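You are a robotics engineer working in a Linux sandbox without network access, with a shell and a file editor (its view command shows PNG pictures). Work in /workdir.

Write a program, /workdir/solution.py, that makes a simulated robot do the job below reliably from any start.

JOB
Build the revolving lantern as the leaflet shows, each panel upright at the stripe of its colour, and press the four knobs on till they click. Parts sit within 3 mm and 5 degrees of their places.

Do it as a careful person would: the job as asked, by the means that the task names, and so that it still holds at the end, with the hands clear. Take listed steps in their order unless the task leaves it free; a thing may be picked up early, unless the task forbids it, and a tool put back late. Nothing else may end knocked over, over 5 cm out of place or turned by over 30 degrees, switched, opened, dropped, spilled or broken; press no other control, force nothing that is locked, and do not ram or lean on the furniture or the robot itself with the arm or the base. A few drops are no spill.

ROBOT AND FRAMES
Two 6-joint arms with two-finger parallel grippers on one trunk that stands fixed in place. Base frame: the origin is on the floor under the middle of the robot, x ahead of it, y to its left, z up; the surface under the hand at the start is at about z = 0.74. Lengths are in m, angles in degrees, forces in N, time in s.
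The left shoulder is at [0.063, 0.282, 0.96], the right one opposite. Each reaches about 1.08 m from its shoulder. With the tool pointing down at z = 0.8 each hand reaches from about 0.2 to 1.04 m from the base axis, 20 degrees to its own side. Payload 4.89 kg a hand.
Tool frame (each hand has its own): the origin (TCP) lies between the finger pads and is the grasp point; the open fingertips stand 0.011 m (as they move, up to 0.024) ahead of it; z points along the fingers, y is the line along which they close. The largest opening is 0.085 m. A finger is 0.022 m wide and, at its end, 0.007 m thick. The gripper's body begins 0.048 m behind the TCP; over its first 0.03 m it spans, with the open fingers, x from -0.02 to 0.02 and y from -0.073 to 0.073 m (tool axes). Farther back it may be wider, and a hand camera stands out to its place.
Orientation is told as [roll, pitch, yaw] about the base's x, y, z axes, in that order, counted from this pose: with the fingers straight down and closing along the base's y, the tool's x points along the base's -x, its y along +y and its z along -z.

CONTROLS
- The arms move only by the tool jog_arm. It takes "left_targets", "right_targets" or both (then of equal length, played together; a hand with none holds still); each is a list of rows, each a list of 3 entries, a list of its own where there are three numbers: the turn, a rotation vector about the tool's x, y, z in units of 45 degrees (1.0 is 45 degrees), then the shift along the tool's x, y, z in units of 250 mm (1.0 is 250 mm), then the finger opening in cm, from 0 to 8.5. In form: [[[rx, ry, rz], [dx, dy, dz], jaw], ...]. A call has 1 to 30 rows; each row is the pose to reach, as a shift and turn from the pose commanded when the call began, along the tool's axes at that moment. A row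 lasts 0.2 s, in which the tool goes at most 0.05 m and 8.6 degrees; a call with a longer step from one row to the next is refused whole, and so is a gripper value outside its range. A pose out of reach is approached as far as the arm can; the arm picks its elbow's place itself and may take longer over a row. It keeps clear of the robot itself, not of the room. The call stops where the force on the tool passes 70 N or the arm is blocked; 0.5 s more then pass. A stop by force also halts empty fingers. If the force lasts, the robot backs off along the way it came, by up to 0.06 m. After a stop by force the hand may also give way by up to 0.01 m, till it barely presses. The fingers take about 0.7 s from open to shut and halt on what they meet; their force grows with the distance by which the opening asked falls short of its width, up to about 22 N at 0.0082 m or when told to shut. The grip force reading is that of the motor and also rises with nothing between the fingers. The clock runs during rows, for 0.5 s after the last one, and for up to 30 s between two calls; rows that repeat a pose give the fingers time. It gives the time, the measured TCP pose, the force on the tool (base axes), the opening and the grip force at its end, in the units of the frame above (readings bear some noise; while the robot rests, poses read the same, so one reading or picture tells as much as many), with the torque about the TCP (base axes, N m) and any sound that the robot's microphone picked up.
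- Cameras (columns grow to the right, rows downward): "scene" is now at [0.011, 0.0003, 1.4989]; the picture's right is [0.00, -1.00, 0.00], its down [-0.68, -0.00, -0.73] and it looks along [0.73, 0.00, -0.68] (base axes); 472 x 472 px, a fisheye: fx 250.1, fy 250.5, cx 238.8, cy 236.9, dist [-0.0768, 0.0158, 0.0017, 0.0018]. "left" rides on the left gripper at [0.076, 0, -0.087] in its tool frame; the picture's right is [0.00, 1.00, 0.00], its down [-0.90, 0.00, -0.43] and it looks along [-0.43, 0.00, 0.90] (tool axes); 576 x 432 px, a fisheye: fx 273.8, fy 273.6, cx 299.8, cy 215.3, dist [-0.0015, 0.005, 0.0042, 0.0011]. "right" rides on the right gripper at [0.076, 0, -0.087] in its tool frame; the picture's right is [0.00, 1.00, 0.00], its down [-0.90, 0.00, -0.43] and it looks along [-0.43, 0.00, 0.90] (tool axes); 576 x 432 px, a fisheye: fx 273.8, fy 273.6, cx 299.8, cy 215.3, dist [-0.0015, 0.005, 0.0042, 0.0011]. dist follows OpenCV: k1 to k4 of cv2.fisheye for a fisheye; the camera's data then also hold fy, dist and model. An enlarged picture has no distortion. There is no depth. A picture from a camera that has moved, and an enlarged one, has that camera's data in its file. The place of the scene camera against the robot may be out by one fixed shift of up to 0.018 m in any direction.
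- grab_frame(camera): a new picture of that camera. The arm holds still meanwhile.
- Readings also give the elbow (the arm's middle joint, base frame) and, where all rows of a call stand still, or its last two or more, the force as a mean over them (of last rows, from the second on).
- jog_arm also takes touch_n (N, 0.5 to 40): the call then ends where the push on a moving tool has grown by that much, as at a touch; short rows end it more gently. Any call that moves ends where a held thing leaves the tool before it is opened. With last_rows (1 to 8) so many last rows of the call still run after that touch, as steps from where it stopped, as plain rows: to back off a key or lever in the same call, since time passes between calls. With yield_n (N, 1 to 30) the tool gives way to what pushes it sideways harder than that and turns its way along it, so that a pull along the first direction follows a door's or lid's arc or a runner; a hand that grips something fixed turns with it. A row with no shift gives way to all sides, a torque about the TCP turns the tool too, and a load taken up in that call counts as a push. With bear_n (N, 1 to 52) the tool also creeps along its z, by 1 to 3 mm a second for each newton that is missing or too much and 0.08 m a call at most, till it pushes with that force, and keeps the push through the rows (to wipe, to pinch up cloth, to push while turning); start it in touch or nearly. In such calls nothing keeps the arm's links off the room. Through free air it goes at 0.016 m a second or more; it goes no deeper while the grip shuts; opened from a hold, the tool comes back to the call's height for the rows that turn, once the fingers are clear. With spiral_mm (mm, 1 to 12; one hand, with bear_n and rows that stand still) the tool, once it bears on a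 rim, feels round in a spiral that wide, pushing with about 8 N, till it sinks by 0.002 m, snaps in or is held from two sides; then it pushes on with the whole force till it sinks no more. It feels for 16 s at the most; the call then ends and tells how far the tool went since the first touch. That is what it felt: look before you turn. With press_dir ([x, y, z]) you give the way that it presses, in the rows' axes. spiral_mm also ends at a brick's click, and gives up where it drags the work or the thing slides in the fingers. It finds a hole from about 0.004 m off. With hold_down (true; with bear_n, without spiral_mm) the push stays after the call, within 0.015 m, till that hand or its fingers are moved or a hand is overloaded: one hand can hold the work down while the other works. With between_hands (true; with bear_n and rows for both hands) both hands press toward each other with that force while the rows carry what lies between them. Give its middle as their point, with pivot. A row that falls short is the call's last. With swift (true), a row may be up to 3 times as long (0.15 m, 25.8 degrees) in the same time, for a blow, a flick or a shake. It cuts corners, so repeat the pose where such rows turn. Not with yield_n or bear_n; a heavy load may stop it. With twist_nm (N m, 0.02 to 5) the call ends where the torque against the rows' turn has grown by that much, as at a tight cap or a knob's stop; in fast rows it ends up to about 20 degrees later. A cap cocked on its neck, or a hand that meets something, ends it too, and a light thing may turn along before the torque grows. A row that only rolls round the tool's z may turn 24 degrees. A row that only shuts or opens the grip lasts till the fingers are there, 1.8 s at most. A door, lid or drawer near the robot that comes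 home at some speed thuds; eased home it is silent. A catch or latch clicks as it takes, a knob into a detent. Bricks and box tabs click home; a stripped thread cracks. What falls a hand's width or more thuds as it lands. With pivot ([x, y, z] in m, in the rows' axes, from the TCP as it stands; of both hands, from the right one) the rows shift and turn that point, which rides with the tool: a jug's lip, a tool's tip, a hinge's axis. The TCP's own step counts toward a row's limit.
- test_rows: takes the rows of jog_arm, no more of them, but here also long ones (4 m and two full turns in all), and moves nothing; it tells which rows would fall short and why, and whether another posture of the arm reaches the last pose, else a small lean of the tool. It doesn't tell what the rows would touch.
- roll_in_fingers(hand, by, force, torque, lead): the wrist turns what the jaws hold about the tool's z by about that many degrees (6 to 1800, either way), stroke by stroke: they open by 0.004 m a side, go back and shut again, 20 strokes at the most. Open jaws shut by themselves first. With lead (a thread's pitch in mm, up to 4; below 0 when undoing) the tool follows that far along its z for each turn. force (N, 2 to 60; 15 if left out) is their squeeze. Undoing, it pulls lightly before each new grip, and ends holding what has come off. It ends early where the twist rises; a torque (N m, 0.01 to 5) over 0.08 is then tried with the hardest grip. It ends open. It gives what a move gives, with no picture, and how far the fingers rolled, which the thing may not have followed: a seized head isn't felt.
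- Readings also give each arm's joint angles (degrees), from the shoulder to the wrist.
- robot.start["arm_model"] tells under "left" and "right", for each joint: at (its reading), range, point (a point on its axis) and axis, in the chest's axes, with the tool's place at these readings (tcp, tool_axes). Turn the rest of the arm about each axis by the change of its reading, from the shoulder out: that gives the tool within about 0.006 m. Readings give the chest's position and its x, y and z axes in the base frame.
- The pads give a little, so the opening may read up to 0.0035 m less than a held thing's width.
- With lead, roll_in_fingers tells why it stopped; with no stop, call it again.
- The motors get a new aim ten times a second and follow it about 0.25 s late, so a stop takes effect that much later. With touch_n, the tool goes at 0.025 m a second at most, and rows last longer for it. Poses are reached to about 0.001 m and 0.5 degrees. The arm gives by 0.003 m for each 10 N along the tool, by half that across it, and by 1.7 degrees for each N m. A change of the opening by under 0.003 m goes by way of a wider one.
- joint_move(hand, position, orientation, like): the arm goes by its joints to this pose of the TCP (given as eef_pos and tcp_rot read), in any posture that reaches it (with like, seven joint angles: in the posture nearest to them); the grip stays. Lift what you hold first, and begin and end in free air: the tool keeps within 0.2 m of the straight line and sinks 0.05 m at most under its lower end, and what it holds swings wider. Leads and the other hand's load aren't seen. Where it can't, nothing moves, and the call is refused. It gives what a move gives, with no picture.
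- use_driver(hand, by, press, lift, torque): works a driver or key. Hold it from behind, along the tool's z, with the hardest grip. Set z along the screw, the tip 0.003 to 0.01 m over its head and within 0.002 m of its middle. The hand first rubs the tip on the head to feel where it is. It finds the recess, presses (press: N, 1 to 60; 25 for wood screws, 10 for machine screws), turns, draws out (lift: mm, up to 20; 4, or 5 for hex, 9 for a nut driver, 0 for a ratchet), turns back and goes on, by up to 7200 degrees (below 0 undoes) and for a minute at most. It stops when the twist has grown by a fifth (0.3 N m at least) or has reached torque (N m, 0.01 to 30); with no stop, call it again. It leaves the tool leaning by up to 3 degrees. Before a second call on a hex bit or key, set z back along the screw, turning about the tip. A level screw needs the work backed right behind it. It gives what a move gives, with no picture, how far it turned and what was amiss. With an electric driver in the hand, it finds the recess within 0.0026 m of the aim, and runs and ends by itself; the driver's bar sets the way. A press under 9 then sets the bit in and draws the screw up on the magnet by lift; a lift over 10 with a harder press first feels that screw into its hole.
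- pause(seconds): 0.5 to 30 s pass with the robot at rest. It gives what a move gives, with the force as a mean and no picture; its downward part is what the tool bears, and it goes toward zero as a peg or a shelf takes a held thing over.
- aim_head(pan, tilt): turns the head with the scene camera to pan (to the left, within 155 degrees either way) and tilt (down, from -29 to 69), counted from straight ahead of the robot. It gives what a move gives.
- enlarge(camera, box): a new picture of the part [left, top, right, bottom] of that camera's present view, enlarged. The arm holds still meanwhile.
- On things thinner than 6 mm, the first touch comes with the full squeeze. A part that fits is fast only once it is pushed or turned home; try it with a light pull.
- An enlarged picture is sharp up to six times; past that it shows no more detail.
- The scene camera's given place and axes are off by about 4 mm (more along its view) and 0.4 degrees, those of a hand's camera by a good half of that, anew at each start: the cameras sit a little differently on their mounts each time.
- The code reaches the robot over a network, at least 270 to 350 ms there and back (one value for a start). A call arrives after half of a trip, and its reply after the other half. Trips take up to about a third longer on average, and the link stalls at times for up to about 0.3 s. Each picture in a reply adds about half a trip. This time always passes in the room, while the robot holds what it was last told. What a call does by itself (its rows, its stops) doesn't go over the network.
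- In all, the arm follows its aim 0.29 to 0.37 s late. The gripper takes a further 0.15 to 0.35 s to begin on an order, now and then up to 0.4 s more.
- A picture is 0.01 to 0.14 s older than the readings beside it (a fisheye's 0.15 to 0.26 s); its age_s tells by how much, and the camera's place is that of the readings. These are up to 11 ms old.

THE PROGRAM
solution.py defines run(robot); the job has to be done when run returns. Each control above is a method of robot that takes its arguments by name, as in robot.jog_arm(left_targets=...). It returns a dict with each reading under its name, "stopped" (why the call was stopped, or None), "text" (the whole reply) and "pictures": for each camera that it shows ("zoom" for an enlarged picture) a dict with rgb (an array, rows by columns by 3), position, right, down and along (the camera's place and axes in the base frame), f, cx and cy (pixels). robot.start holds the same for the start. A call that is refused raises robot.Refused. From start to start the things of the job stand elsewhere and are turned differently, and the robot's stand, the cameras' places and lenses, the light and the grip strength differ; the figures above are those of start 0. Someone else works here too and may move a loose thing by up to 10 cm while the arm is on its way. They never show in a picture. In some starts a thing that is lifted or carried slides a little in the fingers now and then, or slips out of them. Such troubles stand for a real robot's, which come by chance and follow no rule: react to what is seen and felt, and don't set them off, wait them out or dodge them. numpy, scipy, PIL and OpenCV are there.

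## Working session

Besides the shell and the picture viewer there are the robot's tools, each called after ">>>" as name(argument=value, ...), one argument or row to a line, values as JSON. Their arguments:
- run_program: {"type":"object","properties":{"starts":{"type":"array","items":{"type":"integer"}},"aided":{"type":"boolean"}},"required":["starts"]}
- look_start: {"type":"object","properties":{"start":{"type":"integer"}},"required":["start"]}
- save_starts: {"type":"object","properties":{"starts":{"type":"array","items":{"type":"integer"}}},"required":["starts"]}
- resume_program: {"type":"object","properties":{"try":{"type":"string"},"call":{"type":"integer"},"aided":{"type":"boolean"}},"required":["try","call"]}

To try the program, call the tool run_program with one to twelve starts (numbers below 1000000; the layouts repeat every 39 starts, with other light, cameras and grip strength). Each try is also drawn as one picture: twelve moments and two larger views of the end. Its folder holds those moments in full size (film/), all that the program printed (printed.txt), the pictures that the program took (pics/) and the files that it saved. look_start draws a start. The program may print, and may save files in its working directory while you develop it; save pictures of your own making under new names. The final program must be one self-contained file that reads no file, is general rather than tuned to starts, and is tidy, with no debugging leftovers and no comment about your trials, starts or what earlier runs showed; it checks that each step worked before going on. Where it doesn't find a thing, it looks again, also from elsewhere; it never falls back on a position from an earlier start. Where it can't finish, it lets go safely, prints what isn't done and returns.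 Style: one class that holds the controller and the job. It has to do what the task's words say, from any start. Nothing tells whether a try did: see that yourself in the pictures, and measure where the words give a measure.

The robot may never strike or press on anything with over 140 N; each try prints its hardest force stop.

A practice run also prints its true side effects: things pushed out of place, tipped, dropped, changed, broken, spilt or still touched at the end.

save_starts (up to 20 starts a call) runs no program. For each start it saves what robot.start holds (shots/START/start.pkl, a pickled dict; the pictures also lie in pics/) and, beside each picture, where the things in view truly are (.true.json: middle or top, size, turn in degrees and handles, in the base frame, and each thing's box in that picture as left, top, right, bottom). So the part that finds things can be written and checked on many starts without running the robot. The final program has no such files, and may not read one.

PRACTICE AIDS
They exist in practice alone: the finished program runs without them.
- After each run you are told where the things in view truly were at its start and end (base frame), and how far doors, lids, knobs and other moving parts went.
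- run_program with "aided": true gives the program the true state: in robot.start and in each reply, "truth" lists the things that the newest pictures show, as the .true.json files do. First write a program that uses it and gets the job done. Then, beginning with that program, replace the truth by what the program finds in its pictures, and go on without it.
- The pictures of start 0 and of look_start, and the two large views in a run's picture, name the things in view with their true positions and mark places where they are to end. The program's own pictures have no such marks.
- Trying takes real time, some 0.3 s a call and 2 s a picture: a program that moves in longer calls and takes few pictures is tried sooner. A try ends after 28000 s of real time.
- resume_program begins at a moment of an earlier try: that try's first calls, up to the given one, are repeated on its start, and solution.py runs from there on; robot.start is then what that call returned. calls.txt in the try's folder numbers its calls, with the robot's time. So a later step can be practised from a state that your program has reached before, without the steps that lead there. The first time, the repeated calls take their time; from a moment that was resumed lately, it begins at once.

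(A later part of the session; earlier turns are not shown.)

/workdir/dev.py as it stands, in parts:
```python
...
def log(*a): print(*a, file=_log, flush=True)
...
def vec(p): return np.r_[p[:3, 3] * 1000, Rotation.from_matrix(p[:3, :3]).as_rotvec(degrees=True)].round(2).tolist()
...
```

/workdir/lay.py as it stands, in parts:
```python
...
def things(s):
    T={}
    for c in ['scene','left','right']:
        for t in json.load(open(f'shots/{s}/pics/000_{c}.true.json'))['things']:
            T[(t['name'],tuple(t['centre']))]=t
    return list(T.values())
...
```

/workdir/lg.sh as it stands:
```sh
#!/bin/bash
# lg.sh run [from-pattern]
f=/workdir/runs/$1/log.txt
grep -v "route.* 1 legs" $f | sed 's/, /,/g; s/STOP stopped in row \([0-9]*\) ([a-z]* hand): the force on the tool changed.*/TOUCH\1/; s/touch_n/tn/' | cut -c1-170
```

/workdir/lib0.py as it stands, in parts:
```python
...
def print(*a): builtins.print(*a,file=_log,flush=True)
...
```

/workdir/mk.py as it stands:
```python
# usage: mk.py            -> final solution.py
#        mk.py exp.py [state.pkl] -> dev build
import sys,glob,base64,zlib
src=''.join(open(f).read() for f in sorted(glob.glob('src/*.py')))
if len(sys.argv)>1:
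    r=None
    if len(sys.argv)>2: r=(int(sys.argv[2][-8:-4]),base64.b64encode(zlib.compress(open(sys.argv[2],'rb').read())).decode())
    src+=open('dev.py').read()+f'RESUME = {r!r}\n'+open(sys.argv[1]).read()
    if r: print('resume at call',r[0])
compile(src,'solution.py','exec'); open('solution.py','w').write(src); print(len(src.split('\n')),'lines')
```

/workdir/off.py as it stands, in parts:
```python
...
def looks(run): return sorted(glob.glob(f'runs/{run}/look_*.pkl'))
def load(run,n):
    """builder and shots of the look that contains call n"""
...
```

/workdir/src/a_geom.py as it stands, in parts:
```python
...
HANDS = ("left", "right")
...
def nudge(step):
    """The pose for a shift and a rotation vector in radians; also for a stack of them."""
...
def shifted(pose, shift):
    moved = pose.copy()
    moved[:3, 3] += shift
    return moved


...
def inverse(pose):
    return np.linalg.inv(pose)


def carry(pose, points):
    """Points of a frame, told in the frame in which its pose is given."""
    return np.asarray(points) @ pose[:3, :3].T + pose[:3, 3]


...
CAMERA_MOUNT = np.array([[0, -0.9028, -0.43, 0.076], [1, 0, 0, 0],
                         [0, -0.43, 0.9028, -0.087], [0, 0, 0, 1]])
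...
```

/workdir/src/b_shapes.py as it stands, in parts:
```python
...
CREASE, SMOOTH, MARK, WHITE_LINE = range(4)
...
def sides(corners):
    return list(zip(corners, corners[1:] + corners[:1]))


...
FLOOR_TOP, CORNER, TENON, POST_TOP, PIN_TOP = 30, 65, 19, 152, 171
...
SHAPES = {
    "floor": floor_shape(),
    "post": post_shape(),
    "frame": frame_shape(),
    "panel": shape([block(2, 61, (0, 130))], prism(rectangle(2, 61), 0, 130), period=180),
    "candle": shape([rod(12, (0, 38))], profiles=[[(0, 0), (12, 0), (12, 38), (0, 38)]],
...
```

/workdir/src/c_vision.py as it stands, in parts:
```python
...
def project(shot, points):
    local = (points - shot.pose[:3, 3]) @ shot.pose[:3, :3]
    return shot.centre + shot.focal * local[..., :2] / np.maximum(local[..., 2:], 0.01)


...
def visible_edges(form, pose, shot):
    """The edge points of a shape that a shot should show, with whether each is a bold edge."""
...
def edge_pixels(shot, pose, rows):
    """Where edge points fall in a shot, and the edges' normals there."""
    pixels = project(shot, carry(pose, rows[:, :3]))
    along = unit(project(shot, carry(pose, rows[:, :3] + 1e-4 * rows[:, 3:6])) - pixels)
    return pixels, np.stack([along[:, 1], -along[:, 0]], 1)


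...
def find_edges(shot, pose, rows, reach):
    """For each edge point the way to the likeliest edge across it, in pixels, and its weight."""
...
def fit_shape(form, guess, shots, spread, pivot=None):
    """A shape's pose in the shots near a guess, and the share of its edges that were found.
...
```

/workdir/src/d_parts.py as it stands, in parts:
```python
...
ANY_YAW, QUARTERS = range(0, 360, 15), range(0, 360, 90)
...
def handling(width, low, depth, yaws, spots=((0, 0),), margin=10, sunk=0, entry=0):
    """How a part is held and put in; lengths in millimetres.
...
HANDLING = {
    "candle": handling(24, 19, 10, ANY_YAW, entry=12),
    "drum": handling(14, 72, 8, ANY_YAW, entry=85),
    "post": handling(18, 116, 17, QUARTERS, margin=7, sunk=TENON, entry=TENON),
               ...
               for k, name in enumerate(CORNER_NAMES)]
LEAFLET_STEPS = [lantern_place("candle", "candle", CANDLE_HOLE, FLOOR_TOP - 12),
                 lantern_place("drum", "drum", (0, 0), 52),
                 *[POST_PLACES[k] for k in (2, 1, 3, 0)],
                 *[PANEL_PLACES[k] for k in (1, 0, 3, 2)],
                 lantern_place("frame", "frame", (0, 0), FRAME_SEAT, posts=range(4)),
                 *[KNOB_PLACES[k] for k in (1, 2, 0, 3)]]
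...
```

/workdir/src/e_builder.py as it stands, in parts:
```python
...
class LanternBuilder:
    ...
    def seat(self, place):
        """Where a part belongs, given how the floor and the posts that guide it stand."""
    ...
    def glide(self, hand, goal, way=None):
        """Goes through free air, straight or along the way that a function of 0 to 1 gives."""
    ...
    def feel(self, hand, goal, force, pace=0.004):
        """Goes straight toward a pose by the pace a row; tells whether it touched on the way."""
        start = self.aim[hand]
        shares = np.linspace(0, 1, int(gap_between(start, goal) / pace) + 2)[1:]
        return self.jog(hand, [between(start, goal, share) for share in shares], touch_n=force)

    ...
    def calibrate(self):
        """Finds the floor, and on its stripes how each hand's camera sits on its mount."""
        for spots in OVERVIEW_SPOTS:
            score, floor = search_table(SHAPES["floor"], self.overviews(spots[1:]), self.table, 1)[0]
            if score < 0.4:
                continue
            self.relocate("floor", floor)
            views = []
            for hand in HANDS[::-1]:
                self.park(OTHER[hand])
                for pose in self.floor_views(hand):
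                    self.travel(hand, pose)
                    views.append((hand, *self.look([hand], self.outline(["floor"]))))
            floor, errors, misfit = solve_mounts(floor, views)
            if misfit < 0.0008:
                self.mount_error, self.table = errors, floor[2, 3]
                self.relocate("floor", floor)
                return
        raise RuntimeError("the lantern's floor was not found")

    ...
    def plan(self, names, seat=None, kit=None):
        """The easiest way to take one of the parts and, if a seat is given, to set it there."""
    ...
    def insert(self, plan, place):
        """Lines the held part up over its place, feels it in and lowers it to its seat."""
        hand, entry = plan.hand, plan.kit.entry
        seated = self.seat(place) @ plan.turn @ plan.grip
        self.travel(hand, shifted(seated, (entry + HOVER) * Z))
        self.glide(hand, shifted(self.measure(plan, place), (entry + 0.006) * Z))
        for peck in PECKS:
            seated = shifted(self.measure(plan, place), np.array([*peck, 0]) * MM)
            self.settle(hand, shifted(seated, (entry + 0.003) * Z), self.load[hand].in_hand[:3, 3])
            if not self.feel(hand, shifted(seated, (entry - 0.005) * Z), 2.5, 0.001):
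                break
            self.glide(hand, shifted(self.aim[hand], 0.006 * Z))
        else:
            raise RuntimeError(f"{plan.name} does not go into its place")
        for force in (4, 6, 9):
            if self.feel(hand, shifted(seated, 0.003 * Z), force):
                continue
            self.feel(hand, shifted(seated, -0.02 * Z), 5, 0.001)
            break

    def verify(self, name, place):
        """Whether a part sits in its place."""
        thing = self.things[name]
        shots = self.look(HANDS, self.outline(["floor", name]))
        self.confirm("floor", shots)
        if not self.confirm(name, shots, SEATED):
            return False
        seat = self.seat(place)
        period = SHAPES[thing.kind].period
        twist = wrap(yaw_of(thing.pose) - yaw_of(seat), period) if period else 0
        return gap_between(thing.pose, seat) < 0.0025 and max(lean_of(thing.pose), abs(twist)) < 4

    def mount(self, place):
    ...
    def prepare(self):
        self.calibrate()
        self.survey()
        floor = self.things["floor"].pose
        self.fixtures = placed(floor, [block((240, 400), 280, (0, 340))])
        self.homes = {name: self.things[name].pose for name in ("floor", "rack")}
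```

View /workdir/pics/leaf.png

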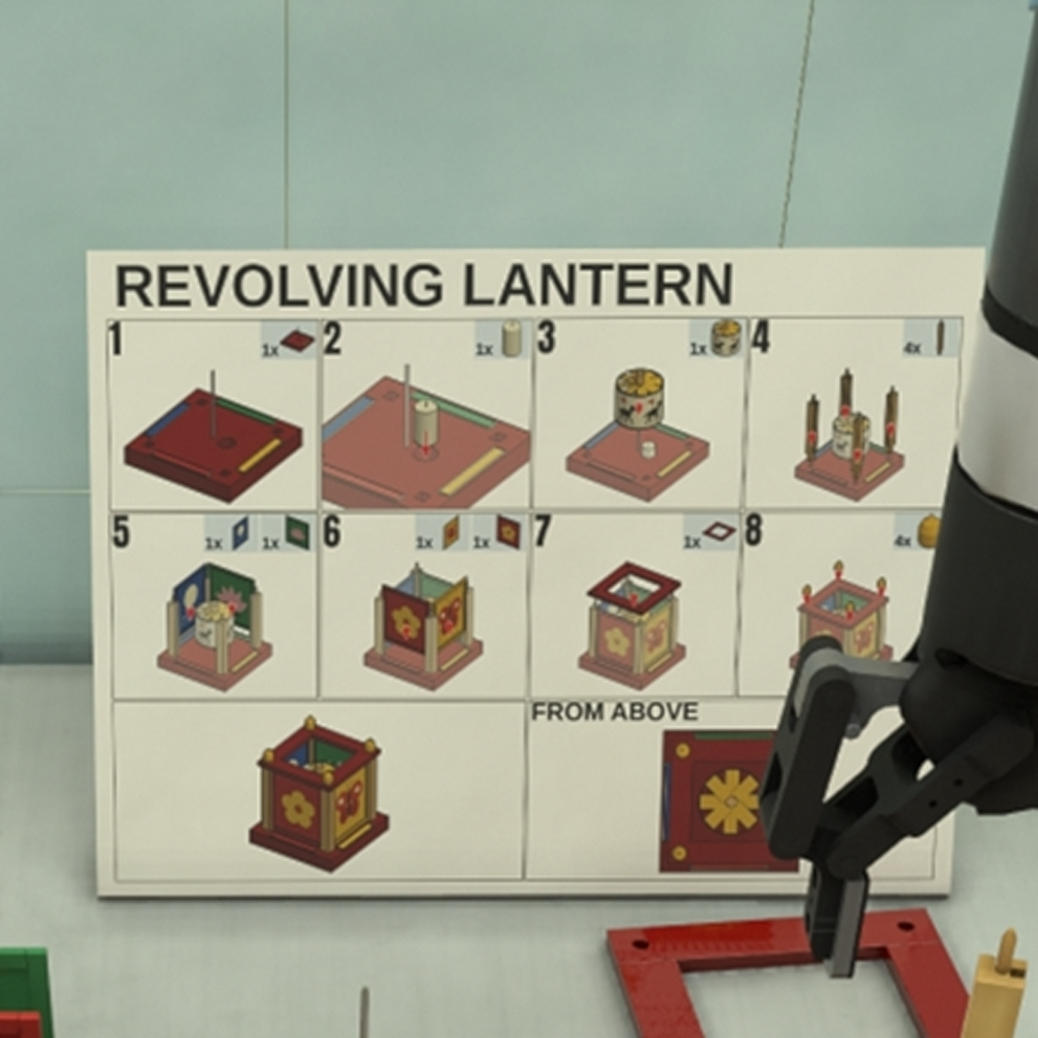

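View /workdir/runs/013_start0/film.png

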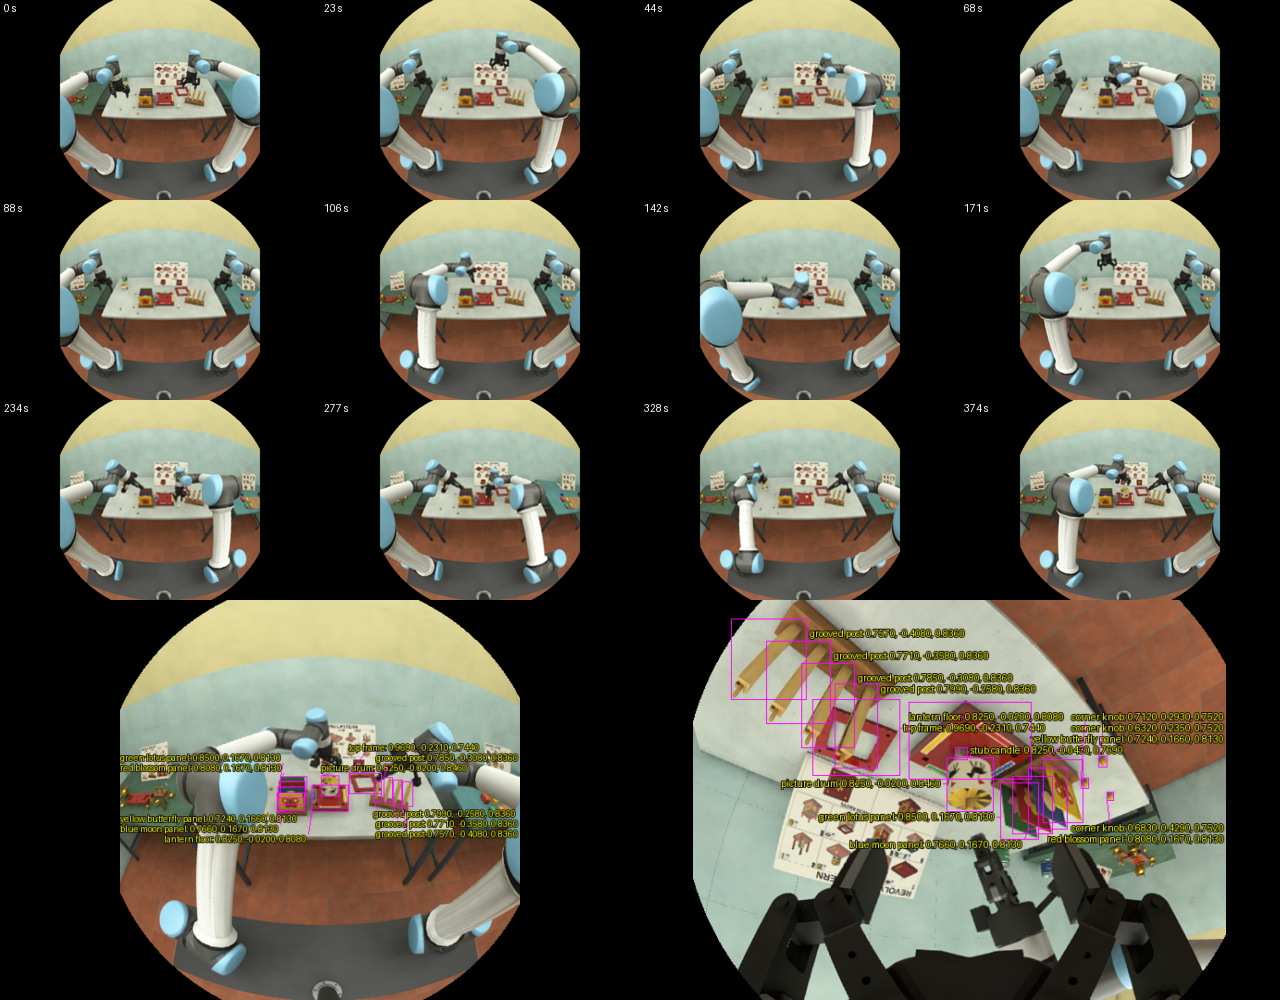

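```bash
cd /workdir && cat lay.py; cat t7.py; python - <<'E'
import json,glob
for s in (0,1,2,3,7,11):
    d=json.load(open(glob.glob(f'shots/{s}/pics/*scene.true.json')[0]))
    for t in (d if isinstance(d,list) else d.get('things',d)):
        if s==0 or 'panel' in str(t): print(s,t)
E
```

```text
import json,pickle,sys
def things(s):
    T={}
    for c in ['scene','left','right']:
        for t in json.load(open(f'shots/{s}/pics/000_{c}.true.json'))['things']:
            T[(t['name'],tuple(t['centre']))]=t
    return list(T.values())
if __name__=='__main__':
  sizes={}
  for s in range(20):
    st=pickle.load(open(f'shots/{s}/start.pkl','rb'))
    print(s,'L',st['left_eef_pos'],st['left_tcp_rot'],'R',st['right_eef_pos'],st['right_tcp_rot'],st['head pan, tilt'])
    o=''
    for t in things(s):
        sizes.setdefault(t['name'],set()).add((tuple(t['size']),tuple(t['foot_top_z'])))
        o+=f"{t['name'].split()[0][:3]}{t['name'].split()[-1][:3]}({t['centre'][0]:.2f},{t['centre'][1]:.2f},{t['yaw']:.0f}) "
    print('   ',o)
  for k,v in sizes.items(): print(k,v)
exec(open('off.py').read())
run='011_start0'; L=[int(f[-8:-4]) for f in looks(run)]
for R in (L[2:11],L[15:24],L[28:37]):
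    V=[load(run,n) for n in R]; t=time.time()
    r=solve_mounts(V[0][0].things['floor'].pose,[(s[0].hand,s[0]) for b,s in V])
    print(vec(r[0]), {h: vec(inverse(CAMERA_MOUNT) @ e @ CAMERA_MOUNT) for h, e in r[1].items()}, r[2],time.time()-t)
b=V[0][0]
F=pickle.load(open('floors.pkl','rb'))
for k in (0,2,3,7,16):
    b.relocate('floor',pose_at([*F[k][:2],.74]))
    print(k,[[round(p[2,3],2) for p in b.floor_views(h)] for h in HANDS])
0 {'name': 'stub candle', 'centre': [0.705, -0.151, 0.759], 'size': [0.024, 0.024, 0.038], 'yaw': 117.0, 'tilt': 0, 'foot_top_z': [0.74, 0.778]}
0 {'name': 'picture drum', 'centre': [1.027, 0.469, 0.784], 'size': [0.084, 0.084, 0.089], 'yaw': 104.0, 'tilt': 0, 'foot_top_z': [0.74, 0.829], 'box': [149, 195, 160, 213]}
0 {'name': 'grooved post', 'centre': [0.799, -0.258, 0.836], 'size': [0.018, 0.018, 0.171], 'yaw': -105.0, 'tilt': 0, 'foot_top_z': [0.751, 0.922], 'box': [299, 207, 308, 237]}
0 {'name': 'grooved post', 'centre': [0.785, -0.308, 0.836], 'size': [0.018, 0.018, 0.171], 'yaw': -105.0, 'tilt': 0, 'foot_top_z': [0.751, 0.922], 'box': [311, 212, 321, 238]}
0 {'name': 'grooved post', 'centre': [0.771, -0.358, 0.836], 'size': [0.018, 0.018, 0.171], 'yaw': -105.0, 'tilt': 0, 'foot_top_z': [0.751, 0.922], 'box': [322, 212, 333, 241]}
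0 {'name': 'grooved post', 'centre': [0.757, -0.408, 0.836], 'size': [0.018, 0.018, 0.171], 'yaw': -105.0, 'tilt': 0, 'foot_top_z': [0.751, 0.922], 'box': [332, 214, 345, 243]}
0 {'name': 'red blossom panel', 'centre': [0.808, 0.167, 0.813], 'size': [0.122, 0.004, 0.13], 'yaw': -90.0, 'tilt': 3, 'foot_top_z': [0.748, 0.878], 'box': [187, 214, 218, 233]}
0 {'name': 'yellow butterfly panel', 'centre': [0.724, 0.166, 0.813], 'size': [0.122, 0.004, 0.13], 'yaw': -90.0, 'tilt': 3, 'foot_top_z': [0.748, 0.878], 'box': [185, 227, 217, 248]}
0 {'name': 'green lotus panel', 'centre': [0.85, 0.167, 0.813], 'size': [0.122, 0.004, 0.13], 'yaw': -90.0, 'tilt': 3, 'foot_top_z': [0.748, 0.878], 'box': [189, 208, 220, 227]}
0 {'name': 'blue moon panel', 'centre': [0.766, 0.167, 0.813], 'size': [0.122, 0.004, 0.13], 'yaw': -90.0, 'tilt': 3, 'foot_top_z': [0.748, 0.878], 'box': [186, 220, 218, 241]}
0 {'name': 'top frame', 'centre': [0.969, -0.231, 0.744], 'size': [0.158, 0.158, 0.009], 'yaw': -84.0, 'tilt': 0, 'foot_top_z': [0.74, 0.749], 'box': [270, 204, 308, 228]}
0 {'name': 'corner knob', 'centre': [0.632, 0.235, 0.752], 'size': [0.019, 0.019, 0.024], 'yaw': 111.0, 'tilt': 0, 'foot_top_z': [0.74, 0.764]}
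0 {'name': 'corner knob', 'centre': [0.683, 0.429, 0.752], 'size': [0.019, 0.019, 0.024], 'yaw': -81.0, 'tilt': 0, 'foot_top_z': [0.74, 0.764]}
0 {'name': 'corner knob', 'centre': [0.914, 0.31, 0.752], 'size': [0.019, 0.019, 0.024], 'yaw': 56.0, 'tilt': 0, 'foot_top_z': [0.74, 0.764]}
0 {'name': 'corner knob', 'centre': [0.712, 0.293, 0.752], 'size': [0.019, 0.019, 0.024], 'yaw': 76.0, 'tilt': 0, 'foot_top_z': [0.74, 0.764]}
0 {'name': 'post block', 'centre': [0.778, -0.333, 0.755], 'size': [0.21, 0.06, 0.03], 'yaw': -105.0, 'tilt': 0, 'foot_top_z': [0.74, 0.77], 'box': [294, 230, 340, 252]}
1 {'name': 'red blossom panel', 'centre': [0.752, 0.199, 0.813], 'size': [0.122, 0.004, 0.13], 'yaw': -75.0, 'tilt': 3, 'foot_top_z': [0.748, 0.878], 'box': [246, 278, 277, 286]}
1 {'name': 'yellow butterfly panel', 'centre': [0.67, 0.177, 0.813], 'size': [0.122, 0.004, 0.13], 'yaw': -75.0, 'tilt': 3, 'foot_top_z': [0.748, 0.878], 'box': [244, 292, 278, 313]}
1 {'name': 'green lotus panel', 'centre': [0.792, 0.21, 0.813], 'size': [0.122, 0.004, 0.13], 'yaw': -75.0, 'tilt': 3, 'foot_top_z': [0.748, 0.878], 'box': [247, 271, 277, 279]}
1 {'name': 'blue moon panel', 'centre': [0.711, 0.188, 0.813], 'size': [0.122, 0.004, 0.13], 'yaw': -75.0, 'tilt': 3, 'foot_top_z': [0.748, 0.878], 'box': [246, 284, 277, 294]}
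1 {'name': 'panel block', 'centre': [0.735, 0.195, 0.753], 'size': [0.15, 0.17, 0.026], 'yaw': -75.0, 'tilt': 0, 'foot_top_z': [0.74, 0.766], 'box': [240, 285, 279, 320]}
2 {'name': 'red blossom panel', 'centre': [0.944, 0.095, 0.813], 'size': [0.122, 0.004, 0.13], 'yaw': -101.0, 'tilt': 3, 'foot_top_z': [0.748, 0.878], 'box': [143, 229, 173, 248]}
2 {'name': 'yellow butterfly panel', 'centre': [0.862, 0.11, 0.813], 'size': [0.122, 0.004, 0.13], 'yaw': -101.0, 'tilt': 3, 'foot_top_z': [0.748, 0.878], 'box': [139, 239, 171, 261]}
2 {'name': 'green lotus panel', 'centre': [0.986, 0.087, 0.813], 'size': [0.122, 0.004, 0.13], 'yaw': -101.0, 'tilt': 3, 'foot_top_z': [0.748, 0.878], 'box': [145, 222, 174, 242]}
2 {'name': 'blue moon panel', 'centre': [0.903, 0.103, 0.813], 'size': [0.122, 0.004, 0.13], 'yaw': -101.0, 'tilt': 3, 'foot_top_z': [0.748, 0.878], 'box': [142, 234, 172, 253]}
3 {'name': 'red blossom panel', 'centre': [0.89, 0.312, 0.813], 'size': [0.122, 0.004, 0.13], 'yaw': -84.0, 'tilt': 3, 'foot_top_z': [0.748, 0.878], 'box': [162, 214, 191, 234]}
3 {'name': 'yellow butterfly panel', 'centre': [0.807, 0.303, 0.813], 'size': [0.122, 0.004, 0.13], 'yaw': -84.0, 'tilt': 3, 'foot_top_z': [0.748, 0.878], 'box': [159, 226, 190, 248]}
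3 {'name': 'green lotus panel', 'centre': [0.932, 0.316, 0.813], 'size': [0.122, 0.004, 0.13], 'yaw': -84.0, 'tilt': 3, 'foot_top_z': [0.748, 0.878], 'box': [163, 208, 193, 228]}
3 {'name': 'blue moon panel', 'centre': [0.848, 0.307, 0.813], 'size': [0.122, 0.004, 0.13], 'yaw': -84.0, 'tilt': 3, 'foot_top_z': [0.748, 0.878], 'box': [161, 219, 191, 240]}
7 {'name': 'red blossom panel', 'centre': [0.808, 0.084, 0.813], 'size': [0.122, 0.004, 0.13], 'yaw': -86.0, 'tilt': 3, 'foot_top_z': [0.748, 0.878], 'box': [142, 304, 173, 319]}
7 {'name': 'yellow butterfly panel', 'centre': [0.724, 0.077, 0.813], 'size': [0.122, 0.004, 0.13], 'yaw': -86.0, 'tilt': 3, 'foot_top_z': [0.748, 0.878], 'box': [143, 316, 179, 345]}
7 {'name': 'green lotus panel', 'centre': [0.85, 0.087, 0.813], 'size': [0.122, 0.004, 0.13], 'yaw': -86.0, 'tilt': 3, 'foot_top_z': [0.748, 0.878], 'box': [142, 298, 172, 312]}
7 {'name': 'blue moon panel', 'centre': [0.766, 0.08, 0.813], 'size': [0.122, 0.004, 0.13], 'yaw': -86.0, 'tilt': 3, 'foot_top_z': [0.748, 0.878], 'box': [143, 309, 175, 326]}
7 {'name': 'panel block', 'centre': [0.79, 0.082, 0.753], 'size': [0.15, 0.17, 0.026], 'yaw': -86.0, 'tilt': 0, 'foot_top_z': [0.74, 0.766], 'box': [144, 312, 185, 353]}
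11 {'name': 'red blossom panel', 'centre': [0.892, 0.236, 0.813], 'size': [0.122, 0.004, 0.13], 'yaw': -86.0, 'tilt': 3, 'foot_top_z': [0.748, 0.878], 'box': [237, 315, 265, 336]}
11 {'name': 'yellow butterfly panel', 'centre': [0.808, 0.23, 0.813], 'size': [0.122, 0.004, 0.13], 'yaw': -86.0, 'tilt': 3, 'foot_top_z': [0.748, 0.878], 'box': [234, 326, 262, 349]}
11 {'name': 'green lotus panel', 'centre': [0.934, 0.239, 0.813], 'size': [0.122, 0.004, 0.13], 'yaw': -86.0, 'tilt': 3, 'foot_top_z': [0.748, 0.878], 'box': [240, 310, 267, 325]}
11 {'name': 'blue moon panel', 'centre': [0.85, 0.233, 0.813], 'size': [0.122, 0.004, 0.13], 'yaw': -86.0, 'tilt': 3, 'foot_top_z': [0.748, 0.878], 'box': [235, 320, 264, 342]}
```

```bash
cd /workdir && cat > t8.py <<'E'
exec(open('off.py').read())
def solve2(floor, views, zs=0.01, free=True):
    marks = []
    for hand, shot in views:
        pose = fit_shape(SHAPES["floor"], floor, [shot], (4, 4, 4, 0.3, 0.3, 1.5)).pose
        rows = visible_edges(SHAPES["floor"], pose, shot)[0]
        rows = rows[rows[:, 12] == WHITE_LINE]
        pixels, normals = edge_pixels(shot, pose, rows)
        offset, weight = find_edges(shot, pose, rows, 1.5)
        marks.append((rows[:, :3], pixels + offset[:, None] * normals,
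                      normals * ((weight > 0.5) & (abs(offset) < 0.8))[:, None]))
    floor=floor.copy(); floor[2,3]=.74
    doubt = np.r_[0.01,0.01,zs,0.01, ([0.002] * 3 + [0.004] * 3) * 2, [0.00013] * 3 * len(views),np.array([.01,.01,.01])*(1 if free else 1e-5)]
    def unpack(scaled):
        values = scaled * doubt
        errors = CAMERA_MOUNT @ nudge(values[4:16].reshape(2, 6)) @ inverse(CAMERA_MOUNT)
        return (floor @ nudge([*values[:3], 0, 0, values[3]]), dict(zip(HANDS, errors)),
                values[16:-3].reshape(-1, 3),values[-3:])
    def misfits(scaled):
        pose, errors, shifts,ex = unpack(scaled)
        parts = [scaled]
        for (hand, shot), (points, pixels, normals), shift in zip(views, marks, shifts):
            seen = shot.tool @ inverse(shot.tool @ errors[hand]) @ shifted(pose, shift)
            p=project(shot, carry(seen, points*[1+ex[0],1+ex[0],1]))
            p=shot.centre+(p-shot.centre)*(1+ex[1+HANDS.index(hand)])
            parts.append(((p - pixels) * normals).sum(1))
        return np.concatenate(parts)
    r=least_squares(misfits, np.zeros(len(doubt)))
    pose, errors, shifts,ex = unpack(r.x)
    print(vec(pose), {h: vec(inverse(CAMERA_MOUNT) @ e @ CAMERA_MOUNT) for h, e in errors.items()}, abs(shifts).max(),ex,r.cost,len(r.fun))
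    print((shifts*1000).T)
run='013_start0'; L=[int(f[-8:-4]) for f in looks(run)]
V=[load(run,n) for n in L[2:16]]
views=[(s[0].hand,s[0]) for b,s in V]; fl=V[0][0].things['floor'].pose
solve2(fl,views,.01,False); solve2(fl,views,.0001,False); solve2(fl,views,.01,True); solve2(fl,views,.0001,True)
E
python t8.py
```

```text
[825.34, -20.07, 738.87, 0.0, 0.0, 0.01] {'left': [0.9, -1.32, 1.21, -0.29, -0.01, -0.09], 'right': [0.5, -1.56, 1.21, -0.05, 0.02, -0.0]} 0.0005821783423243542 [-0.  0. -0.] 161.4354253612257 5667
[[-0.1858 -0.2943 -0.1854 -0.3475 -0.1504 -0.2887  0.0822  0.2826  0.2313  0.0054  0.241  -0.0505  0.5822  0.078 ]
 [ 0.1812 -0.1541  0.1092 -0.0636  0.0936 -0.248  -0.2742  0.028   0.2052  0.1179  0.0753  0.0225 -0.0079 -0.0847]
 [ 0.0484 -0.1442  0.0846  0.0718 -0.2425 -0.1825 -0.0743  0.1827 -0.0502 -0.0078  0.1705  0.0725  0.1651 -0.0943]]
[825.03, -20.07, 739.77, 0.0, 0.0, 0.01] {'left': [0.86, -0.91, 0.36, -0.29, -0.01, -0.1], 'right': [0.54, -1.14, 0.36, -0.05, 0.02, 0.0]} 0.0005965810797150036 [-0. -0. -0.] 174.66502687123247 5667
[[-0.1702 -0.1869 -0.2136 -0.4303 -0.1196 -0.286   0.0238  0.3142  0.3335 -0.0229  0.1737 -0.0294  0.5966  0.0171]
 [ 0.0339 -0.186   0.0028 -0.2548  0.0086 -0.437  -0.2377  0.1421  0.2365  0.2265  0.2742  0.1071  0.1869 -0.1028]
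 [-0.0314 -0.1206  0.0543 -0.0046 -0.2184 -0.1956 -0.1234  0.1007 -0.0281 -0.031   0.1015  0.087   0.1553 -0.1405]]
[825.4, -20.07, 738.78, 0.0, 0.0, 0.01] {'left': [0.91, -1.36, 1.37, -0.29, -0.01, -0.09], 'right': [0.49, -1.57, 1.49, -0.04, 0.02, -0.0]} 0.0005503749739651446 [-0.0007  0.0005  0.0001] 160.24356275032588 5667
[[-0.222  -0.2607 -0.1307 -0.3319 -0.1485 -0.3242  0.0498  0.2529  0.2487  0.0606  0.2554 -0.0561  0.5504  0.0564]
 [ 0.181  -0.1207  0.1184 -0.0624  0.164  -0.286  -0.2826  0.0232  0.1755  0.1113  0.0709 -0.0491  0.0337 -0.0767]
 [ 0.0302 -0.1339  0.0988  0.0699 -0.2491 -0.1777 -0.0783  0.1631 -0.029   0.0131  0.1664  0.0669  0.1634 -0.1042]]
[825.04, -20.07, 739.76, 0.0, 0.0, 0.01] {'left': [0.86, -0.91, 0.38, -0.29, -0.01, -0.1], 'right': [0.54, -1.13, 0.43, -0.04, 0.02, 0.0]} 0.0005916917851067982 [-0.0001  0.0001 -0.0001] 174.62089080286069 5667
[[-0.1777 -0.1761 -0.2051 -0.4284 -0.1178 -0.2919  0.0147  0.3096  0.3382 -0.0145  0.1753 -0.0302  0.5917  0.0122]
 [ 0.0302 -0.1792  0.005  -0.2571  0.0182 -0.4441 -0.2389  0.1428  0.2314  0.2259  0.2756  0.0967  0.1953 -0.1016]
 [-0.0347 -0.1219  0.0544 -0.0048 -0.2196 -0.1932 -0.123   0.0967 -0.0252 -0.0282  0.1005  0.086   0.1554 -0.1423]]
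```

```bash
cd /workdir && python - <<'E'
import re
p='src/d_parts.py'; s=open(p).read()
s=s.replace('"candle": handling(24, 19, 10, ANY_YAW, entry=12)','"candle": handling(24, 22, 8, ANY_YAW, entry=20)')
s=s.replace('handling(14, 72, 8, ANY_YAW, entry=85)','handling(14, 73, 8, ANY_YAW, entry=77)')
s=s.replace('CANDLE_HOLE, FLOOR_TOP - 12)','CANDLE_HOLE, FLOOR_TOP - 20)').replace('(0, 0), 52)','(0, 0), 61)')
open(p,'w').write(s)
p='src/e_builder.py'; s=open(p).read()
old=s[s.index("        for force in (4, 6, 9):"):s.index("    def verify")]
new='''        self.lower(plan, place)

    def height(self, name, place):
        """How far a part is above its seat."""
        return self.things[name].pose[2, 3] - self.seat(place)[2, 3]

    def lower(self, plan, place):
        """Slides a part that has entered its place down to its seat, giving way to the sides."""
        hand, setbacks = plan.hand, 0
        while setbacks < 6:
            height = self.height(plan.name, place)
            drop, pace = (min(height - 0.003, 0.04), 0.004) if height > 0.005 else (height + 0.004, 0.001)
            touched = self.feel(hand, shifted(self.aim[hand], -drop * Z), 3 + setbacks, pace)
            if self.height(plan.name, place) < 0.0015:
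                return
            setbacks += touched
            push = np.array(self.readings[f"{hand}_ft_force"]) * (1, 1, 0)
            if np.linalg.norm(push) > 1.5:
                self.glide(hand, shifted(self.aim[hand], 0.0002 * push))
        raise RuntimeError(f"{plan.name} sticks above its seat")

'''
s=s.replace(old,new).replace("misfit < 0.0008","misfit < 0.0012")
open(p,'w').write(s)
E
cat > x1.py <<'E'
def experiment(b):
    if not b.homes: b.prepare()
    for n,t in b.things.items(): log(n,vec(t.pose),t.colour)
    for place in LEAFLET_STEPS[:6]:
        if place.title not in b.built: b.mount(place)
E
python mk.py x1.py runs/013_start0/end_0148.pkl
```

```text
resume at call 148
1375 lines
```

>>> resume_program(
  try="013_start0",
  call=148,
)

```text
start 0: the program ran to its end; ended at 743 s after 188 calls; force stops 0; side effects: none; picture: runs/014_start0/film.png
truly, at the start (base frame, m): stub candle middle [0.705, -0.151, 0.759], turned 117.0 degrees; picture drum middle [1.027, 0.469, 0.784], turned 104.0 degrees; grooved post middle [0.799, -0.258, 0.836], turned -105.0 degrees; grooved post middle [0.785, -0.308, 0.836], turned -105.0 degrees; grooved post middle [0.771, -0.358, 0.836], turned -105.0 degrees; grooved post middle [0.757, -0.408, 0.836], turned -105.0 degrees; red blossom panel middle [0.808, 0.167, 0.813], turned -90.0 degrees; yellow butterfly panel middle [0.724, 0.166, 0.813], turned -90.0 degrees; green lotus panel middle [0.85, 0.167, 0.813], turned -90.0 degrees; blue moon panel middle [0.766, 0.167, 0.813], turned -90.0 degrees; top frame middle [0.969, -0.231, 0.744], turned -84.0 degrees; corner knob middle [0.632, 0.235, 0.752], turned 111.0 degrees; corner knob middle [0.683, 0.429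, 0.752], turned -81.0 degrees; corner knob middle [0.914, 0.31, 0.752], turned 56.0 degrees; corner knob middle [0.712, 0.293, 0.752], turned 76.0 degrees; post block middle [0.778, -0.333, 0.755], turned -105.0 degrees
truly, at the end (base frame, m): stub candle middle [0.825, -0.043, 0.769], turned 25.0 degrees; picture drum middle [0.825, -0.02, 0.846], turned 75.0 degrees; grooved post middle [0.89, 0.045, 0.835], turned -180.0 degrees; grooved post middle [0.89, -0.085, 0.835], turned 90.0 degrees; grooved post middle [0.76, 0.045, 0.835], turned -89.0 degrees; grooved post middle [0.76, -0.085, 0.835], turned 0.0 degrees; red blossom panel middle [0.808, 0.167, 0.813], turned -90.0 degrees; yellow butterfly panel middle [0.724, 0.166, 0.813], turned -90.0 degrees; green lotus panel middle [0.85, 0.167, 0.813], turned -90.0 degrees; blue moon panel middle [0.766, 0.167, 0.813], turned -90.0 degrees; top frame middle [0.969, -0.231, 0.744], turned -84.0 degrees; corner knob middle [0.632, 0.235, 0.752], turned 111.0 degrees; corner knob middle [0.683, 0.429, 0.752], turned -81.0 degrees; corner knob middle [0.914, 0.31, 0.752], turned 56.0 degrees; corner knob middle [0.712, 0.293, 0.752], turned 76.0 degrees; lantern floor middle [0.825, -0.02, 0.808], turned -90.0 degrees
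```

```bash
cd /workdir && ./lg.sh 014_start0 | sed -n '/MOUNT/,$p' | grep -v "^   j.* n[0-9]*  p" | head -120
```

```text
== MOUNT green-blue post call 148 t0
 plan ['post 0','post 1','post 2','post 3'] ('post 3','right',array([180.,-25.,  0.]),array([ 0.003 ,-0.    , 0.1426]),0,np.float64(2.61)) 1.6s
  route right 2 legs 0.3s
  fit post block @154 m1.00 d[-1.0,0.49,0.0,0.0,0.0,-0.1] at[ 0.7772 -0.3328  0.7389] 0.3s
  fit post 3 @154 m0.87 d[0.09,0.19,0.0,-0.02,0.02,0.96] at[ 0.7981 -0.2576  0.7499] 0.4s
   j157 t390.5 r n16 {'tn': 5} p[0.7965,-0.261,0.8919] r[-0.1,-24.9,73.9] F[-0.4,-1.1,0.9] T[0.0,0.01,-0.01] g0.0316  
   j161 t398.0 r n8 {'tn': 15} p[0.7974,-0.2601,0.9237] r[0.1,-25.2,74.2] F[0.8,0.8,-0.8] T[0.0,-0.01,0.05] g0.0181  
  route right 3 legs 0.8s
  fit floor @166 m0.96 d[0.15,-0.25,0.0,0.0,0.0,0.03] at[ 0.8256 -0.0202  0.7389] 1.0s
  fit post 3 @166 m0.83 d[-1.99,-0.56,1.53,0.26,0.57,-0.02] at[0.8909 0.0444 0.7903] 0.8s
  fit floor @170 m0.96 d[-0.15,0.11,0.0,0.0,0.0,-0.04] at[ 0.8255 -0.0201  0.7389] 0.9s
  fit post 3 @170 m0.82 d[0.5,0.05,1.04,0.03,-0.28,0.08] at[0.891  0.0442 0.7736] 0.7s
   j173 t424.0 r n8 {'tn': 2.5} p[0.8861,0.045,0.9094] r[0.3,-25.4,-0.1] F[0.8,-1.0,1.2] T[0.02,-0.08,0.02] g0.0181  
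   j174 t425.8 r n4 {'tn': 3} p[0.8855,0.0441,0.896] r[0.3,-25.3,-0.2] F[0.0,0.2,-0.2] T[0.01,-0.03,0.03] g0.0181  
   j175 t428.1 r n6 {'tn': 3} p[0.8855,0.0443,0.8919] r[0.3,-25.3,-0.1] F[0.3,-0.4,0.7] T[0.03,-0.03,0.0] g0.0181  TOUCH6
   j177 t432.9 r n9 {'tn': 8} p[0.8702,0.0447,0.9227] r[0.3,-25.3,-0.1] F[-0.4,-0.2,-0.1] T[-0.01,-0.01,0.01] g0.0265  
  fit floor @181 m0.98 d[0.06,-0.19,0.0,0.0,0.0,0.01] at[ 0.8255 -0.0203  0.7389] 1.1s
  fit post 3 @181 m0.94 d[-0.63,-0.54,-0.08,0.16,0.15,-1.29] at[0.8917 0.0442 0.7476] 0.6s
 VERIFY post 3 False [-1.13,0.5,-2.3,0.12,0.16,-1.44]
== MOUNT yellow-green post call 182 t437.8
 plan ['post 0','post 1','post 2'] ('post 2','right',array([180., 18.,  0.]),array([-0.0022, 0.    , 0.1424]),0,np.float64(2.33)) 1.4s
  route right 2 legs 0.5s
  fit post block @188 m0.86 d[0.28,-1.28,0.0,0.0,0.0,0.1] at[ 0.7771 -0.3341  0.7389] 0.2s
  fit post 2 @188 m0.97 d[0.39,0.27,-0.01,-0.05,-0.07,0.46] at[ 0.7839 -0.3093  0.7498] 0.3s
   j191 t462.8 r n15 {'tn': 5} p[0.7841,-0.3064,0.8927] r[0.1,18.1,74.3] F[0.3,-0.2,1.0] T[0.01,0.0,-0.01] g0.0327  
   j197 t473.6 r n8 {'tn': 15} p[0.7841,-0.3067,0.9229] r[0.0,18.1,74.3] F[0.0,-0.7,-0.3] T[0.01,-0.01,-0.03] g0.0183  
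  route right 2 legs 1.6s
  fit floor @202 m0.97 d[-0.85,0.29,0.0,0.0,0.0,-0.01] at[ 0.8247 -0.02    0.7389] 0.9s
  fit post 2 @202 m0.91 d[-1.29,-0.09,-0.34,0.14,0.02,-0.0] at[ 0.8903 -0.0874  0.7919] 0.6s
  fit floor @206 m0.97 d[-0.3,0.12,0.0,0.0,0.0,0.01] at[ 0.8244 -0.0199  0.7389] 0.9s
  fit post 2 @206 m0.92 d[0.08,-0.36,0.13,0.02,-0.01,-0.06] at[ 0.8898 -0.0854  0.7751] 0.4s
   j212 t506.1 r n8 {'tn': 2.5} p[0.889,-0.0851,0.9066] r[0.5,17.9,-89.7] F[0.3,0.1,-1.0] T[-0.01,0.02,0.02] g0.0183  
   j213 t507.7 r n3 {'tn': 3} p[0.889,-0.0858,0.8951] r[0.5,17.9,-89.7] F[-0.5,-0.3,-0.1] T[0.0,0.02,0.01] g0.0183  
   j214 t510.1 r n7 {'tn': 3} p[0.8894,-0.0854,0.891] r[0.3,18.1,-89.8] F[0.0,0.8,0.4] T[0.02,-0.02,0.02] g0.0183  TOUCH7
   j216 t514.4 r n9 {'tn': 8} p[0.8891,-0.0967,0.9241] r[0.2,18.1,-89.8] F[0.0,-0.1,-0.2] T[0.01,-0.01,-0.02] g0.0262  
  fit floor @220 m0.97 d[0.21,-0.44,0.0,0.0,0.0,-0.0] at[ 0.8246 -0.0203  0.7389] 1.0s
  fit post 2 @220 m0.90 d[0.59,-0.52,-0.34,0.1,-0.29,-0.71] at[ 0.89   -0.084   0.7481] 0.4s
 VERIFY post 2 True [1.34,-0.44,-1.79,-0.05,-0.4,-0.5]
== MOUNT blue-red post call 221 t519.5
 plan ['post 0','post 1'] ('post 1','right',array([180.,  0.,  0.]),array([0.    ,0.    ,0.1402]),0,np.float64(1.63)) 0.9s
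  fit post block @226 m1.00 d[0.04,1.07,0.0,0.0,0.0,-0.02] at[ 0.7774 -0.3331  0.7389] 0.3s
  fit post 1 @226 m1.00 d[0.51,0.3,0.0,-0.01,-0.01,0.73] at[ 0.7703 -0.3585  0.7499] 0.4s
   j229 t545.0 r n15 {'tn': 5} p[0.7707,-0.3584,0.8891] r[-0.3,-0.1,74.1] F[-0.1,-0.6,-0.6] T[-0.01,0.02,0.01] g0.032  
   j235 t555.4 r n8 {'tn': 15} p[0.7693,-0.3584,0.9213] r[-0.3,-0.1,74.1] F[0.0,-0.2,-0.2] T[-0.04,-0.03,-0.01] g0.0181  
  route right 3 legs 0.7s
  fit floor @240 m0.98 d[0.66,0.27,0.0,0.0,0.0,-0.02] at[ 0.8253 -0.02    0.7389] 0.8s
  fit post 1 @240 m0.89 d[-0.67,0.2,1.18,0.6,0.12,0.26] at[0.7617 0.0449 0.7909] 0.6s
  fit floor @244 m0.98 d[-0.09,-0.02,0.0,0.0,0.0,-0.04] at[ 0.8252 -0.02    0.7389] 0.6s
  fit post 1 @244 m0.89 d[-0.0,-0.12,-0.02,0.05,0.09,0.21] at[0.7606 0.0449 0.7758] 0.5s
   j250 t585.5 r n9 {'tn': 2.5} p[0.7601,0.0444,0.907] r[0.5,-0.1,90.3] F[-0.4,0.0,0.2] T[-0.01,0.0,0.0] g0.0181  TOUCH9
  fit floor @253 m0.99 d[0.07,0.14,0.0,0.0,0.0,0.05] at[ 0.8252 -0.0199  0.7389] 0.7s
  fit post 1 @253 m0.89 d[-0.19,0.32,-0.02,0.08,0.18,0.22] at[0.7606 0.0445 0.7714] 0.4s
   j259 t600.0 r n9 {'tn': 2.5} p[0.7611,0.0441,0.907] r[0.7,-0.4,90.4] F[0.6,-0.5,-0.7] T[-0.04,-0.04,0.04] g0.0181  TOUCH9
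  fit floor @262 m0.98 d[-0.08,-0.15,0.0,0.0,0.0,-0.06] at[ 0.8252 -0.0201  0.7389] 0.7s
  fit post 1 @262 m0.88 d[0.04,0.12,0.26,0.14,-0.04,0.22] at[0.7603 0.045  0.7713] 0.5s
   j266 t611.5 r n8 {'tn': 2.5} p[0.761,0.0445,0.9068] r[0.8,-0.4,90.9] F[-0.3,-0.8,-0.1] T[-0.03,-0.1,-0.02] g0.0181  TOUCH8
  fit floor @269 m0.98 d[0.01,0.05,0.0,0.0,0.0,0.02] at[ 0.8252 -0.02    0.7389] 0.6s
  fit post 1 @269 m0.88 d[-0.01,0.14,-0.08,-0.01,0.31,0.2] at[0.7607 0.0437 0.7716] 0.4s
   j274 t624.5 r n8 {'tn': 2.5} p[0.7613,0.0438,0.9066] r[0.8,-0.8,90.9] F[0.4,-0.4,-0.1] T[-0.05,0.0,0.01] g0.0181  TOUCH8
  fit floor @277 m0.98 d[0.07,-0.0,0.0,0.0,0.0,0.02] at[ 0.8252 -0.02    0.7389] 0.7s
  fit post 1 @277 m0.85 d[-0.2,-0.2,-0.48,-0.09,0.24,0.13] at[0.7606 0.0458 0.772 ] 0.7s
   j283 t639.3 r n9 {'tn': 2.5} p[0.7608,0.0436,0.9067] r[0.8,-0.9,90.9] F[0.5,0.0,0.8] T[0.02,-0.03,-0.04] g0.0181  TOUCH9
  fit floor @286 m0.98 d[-0.02,-0.03,0.0,0.0,0.0,-0.01] at[ 0.8252 -0.02    0.7389] 0.8s
  fit post 1 @286 m0.88 d[0.14,-0.08,0.53,0.07,0.07,0.18] at[0.7606 0.0445 0.7709] 0.6s
   j291 t652.4 r n8 {'tn': 2.5} p[0.7604,0.0438,0.907] r[0.5,-1.0,91.4] F[2.2,0.2,2.5] T[0.0,-0.16,-0.01] g0.0181  
   j292 t653.7 r n4 {'tn': 3} p[0.7607,0.044,0.9071] r[0.7,-0.9,91.4] F[0.1,-0.6,0.0] T[-0.02,-0.04,-0.05] g0.0181  TOUCH2
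   j293 t655.1 r n4 {'tn': 4} p[0.7603,0.0438,0.9072] r[0.7,-0.9,91.4] F[0.8,0.0,0.4] T[-0.03,-0.06,0.01] g0.0181  TOUCH3
   j294 t656.9 r n4 {'tn': 5} p[0.7605,0.0439,0.8942] r[0.6,-0.9,91.4] F[1.2,0.2,0.0] T[0.01,-0.13,0.01] g0.0181  
   j295 t659.3 r n7 {'tn': 5} p[0.7605,0.0439,0.8895] r[0.6,-0.9,91.4] F[0.8,-0.3,4.9] T[-0.05,-0.08,0.03] g0.0181  
   j297 t663.6 r n9 {'tn': 8} p[0.7613,0.044,0.9219] r[1.0,-0.9,91.4] F[-0.1,-0.3,-0.3] T[-0.03,-0.01,-0.02] g0.0265  
  fit floor @301 m0.97 d[-0.7,0.09,0.0,0.0,0.0,0.06] at[ 0.8245 -0.02    0.7389] 0.9s
  fit post 1 @301 m0.87 d[-1.0,-0.12,0.19,-0.09,0.19,-0.63] at[0.7598 0.0456 0.7481] 0.8s
 VERIFY post 1 True [-0.56,0.3,-1.73,0.16,0.1,-0.59]
== MOUNT red-yellow post call 302 t668.8
 plan ['post 0'] ('post 0','right',array([90., 0., 0.]),array([0.    ,0.    ,0.1402]),0,np.float64(1.57)) 0.8s
  fit post block @306 m0.97 d[0.42,0.18,0.0,0.0,0.0,0.0] at[ 0.7779 -0.333   0.7389] 0.3s
  fit post 0 @306 m0.93 d[0.34,0.25,-0.0,0.14,-0.06,0.15] at[ 0.7573 -0.4084  0.7498] 0.2s
   j309 t690.4 r n15 {'tn': 5} p[0.7562,-0.4075,0.8903] r[0.1,-0.3,-15.9] F[-0.3,0.2,-0.1] T[0.02,0.0,-0.01] g0.0316  
   j312 t696.2 r n8 {'tn': 15} p[0.7557,-0.408,0.921] r[0.1,-0.3,-15.4] F[-0.4,-0.4,-0.6] T[-0.01,-0.02,0.01] g0.0178  
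  route right 3 legs 0.7s
  fit floor @317 m0.95 d[0.23,-0.45,0.0,0.0,0.0,-0.24] at[ 0.8248 -0.0204  0.7389] 0.9s
  fit post 0 @317 m0.84 d[-3.03,0.71,0.19,0.14,1.67,0.24] at[ 0.7599 -0.0863  0.7884] 0.8s
  fit floor @321 m0.98 d[0.12,0.25,0.0,0.0,0.0,0.12] at[ 0.8249 -0.0202  0.7389] 0.9s
  fit post 0 @321 m0.83 d[0.93,-0.26,1.46,-0.16,-0.94,0.24] at[ 0.7603 -0.084   0.7736] 0.7s
   j325 t725.1 r n8 {'tn': 2.5} p[0.7609,-0.0871,0.907] r[0.0,-0.7,90.5] F[-0.9,0.1,1.8] T[0.01,0.03,0.05] g0.0178  
   j326 t726.5 r n4 {'tn': 3} p[0.7607,-0.0869,0.9068] r[0.0,-0.7,90.5] F[0.0,-0.3,-0.1] T[0.05,0.01,0.01] g0.0178  TOUCH3
   j327 t727.8 r n4 {'tn': 4} p[0.7606,-0.0873,0.9068] r[0.0,-0.7,90.5] F[0.7,-0.6,-0.2] T[0.01,-0.01,-0.01] g0.0178  TOUCH2
   j328 t729.6 r n4 {'tn': 5} p[0.7605,-0.0875,0.895] r[0.0,-0.7,90.5] F[0.3,0.7,0.0] T[0.02,0.01,0.0] g0.0178  
   j329 t732.1 r n8 {'tn': 5} p[0.7606,-0.0867,0.8894] r[0.0,-0.6,90.5] F[0.2,-0.5,3.5] T[-0.01,0.04,0.01] g0.0178  
   j331 t736.9 r n9 {'tn': 8} p[0.7605,-0.0876,0.9232] r[0.0,-0.6,90.5] F[0.3,-0.6,0.1] T[0.02,-0.04,0.03] g0.0264  
  fit floor @335 m0.93 d[-0.64,0.02,-0.0,0.0,0.0,0.12] at[ 0.8242 -0.0201  0.7389] 1.0s
  fit post 0 @335 m0.87 d[0.29,1.18,0.33,0.48,-0.17,-1.55] at[ 0.7599 -0.0838  0.748 ] 0.8s
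 VERIFY post 0 True [0.64,1.3,-1.91,0.35,-0.15,-1.4]
```

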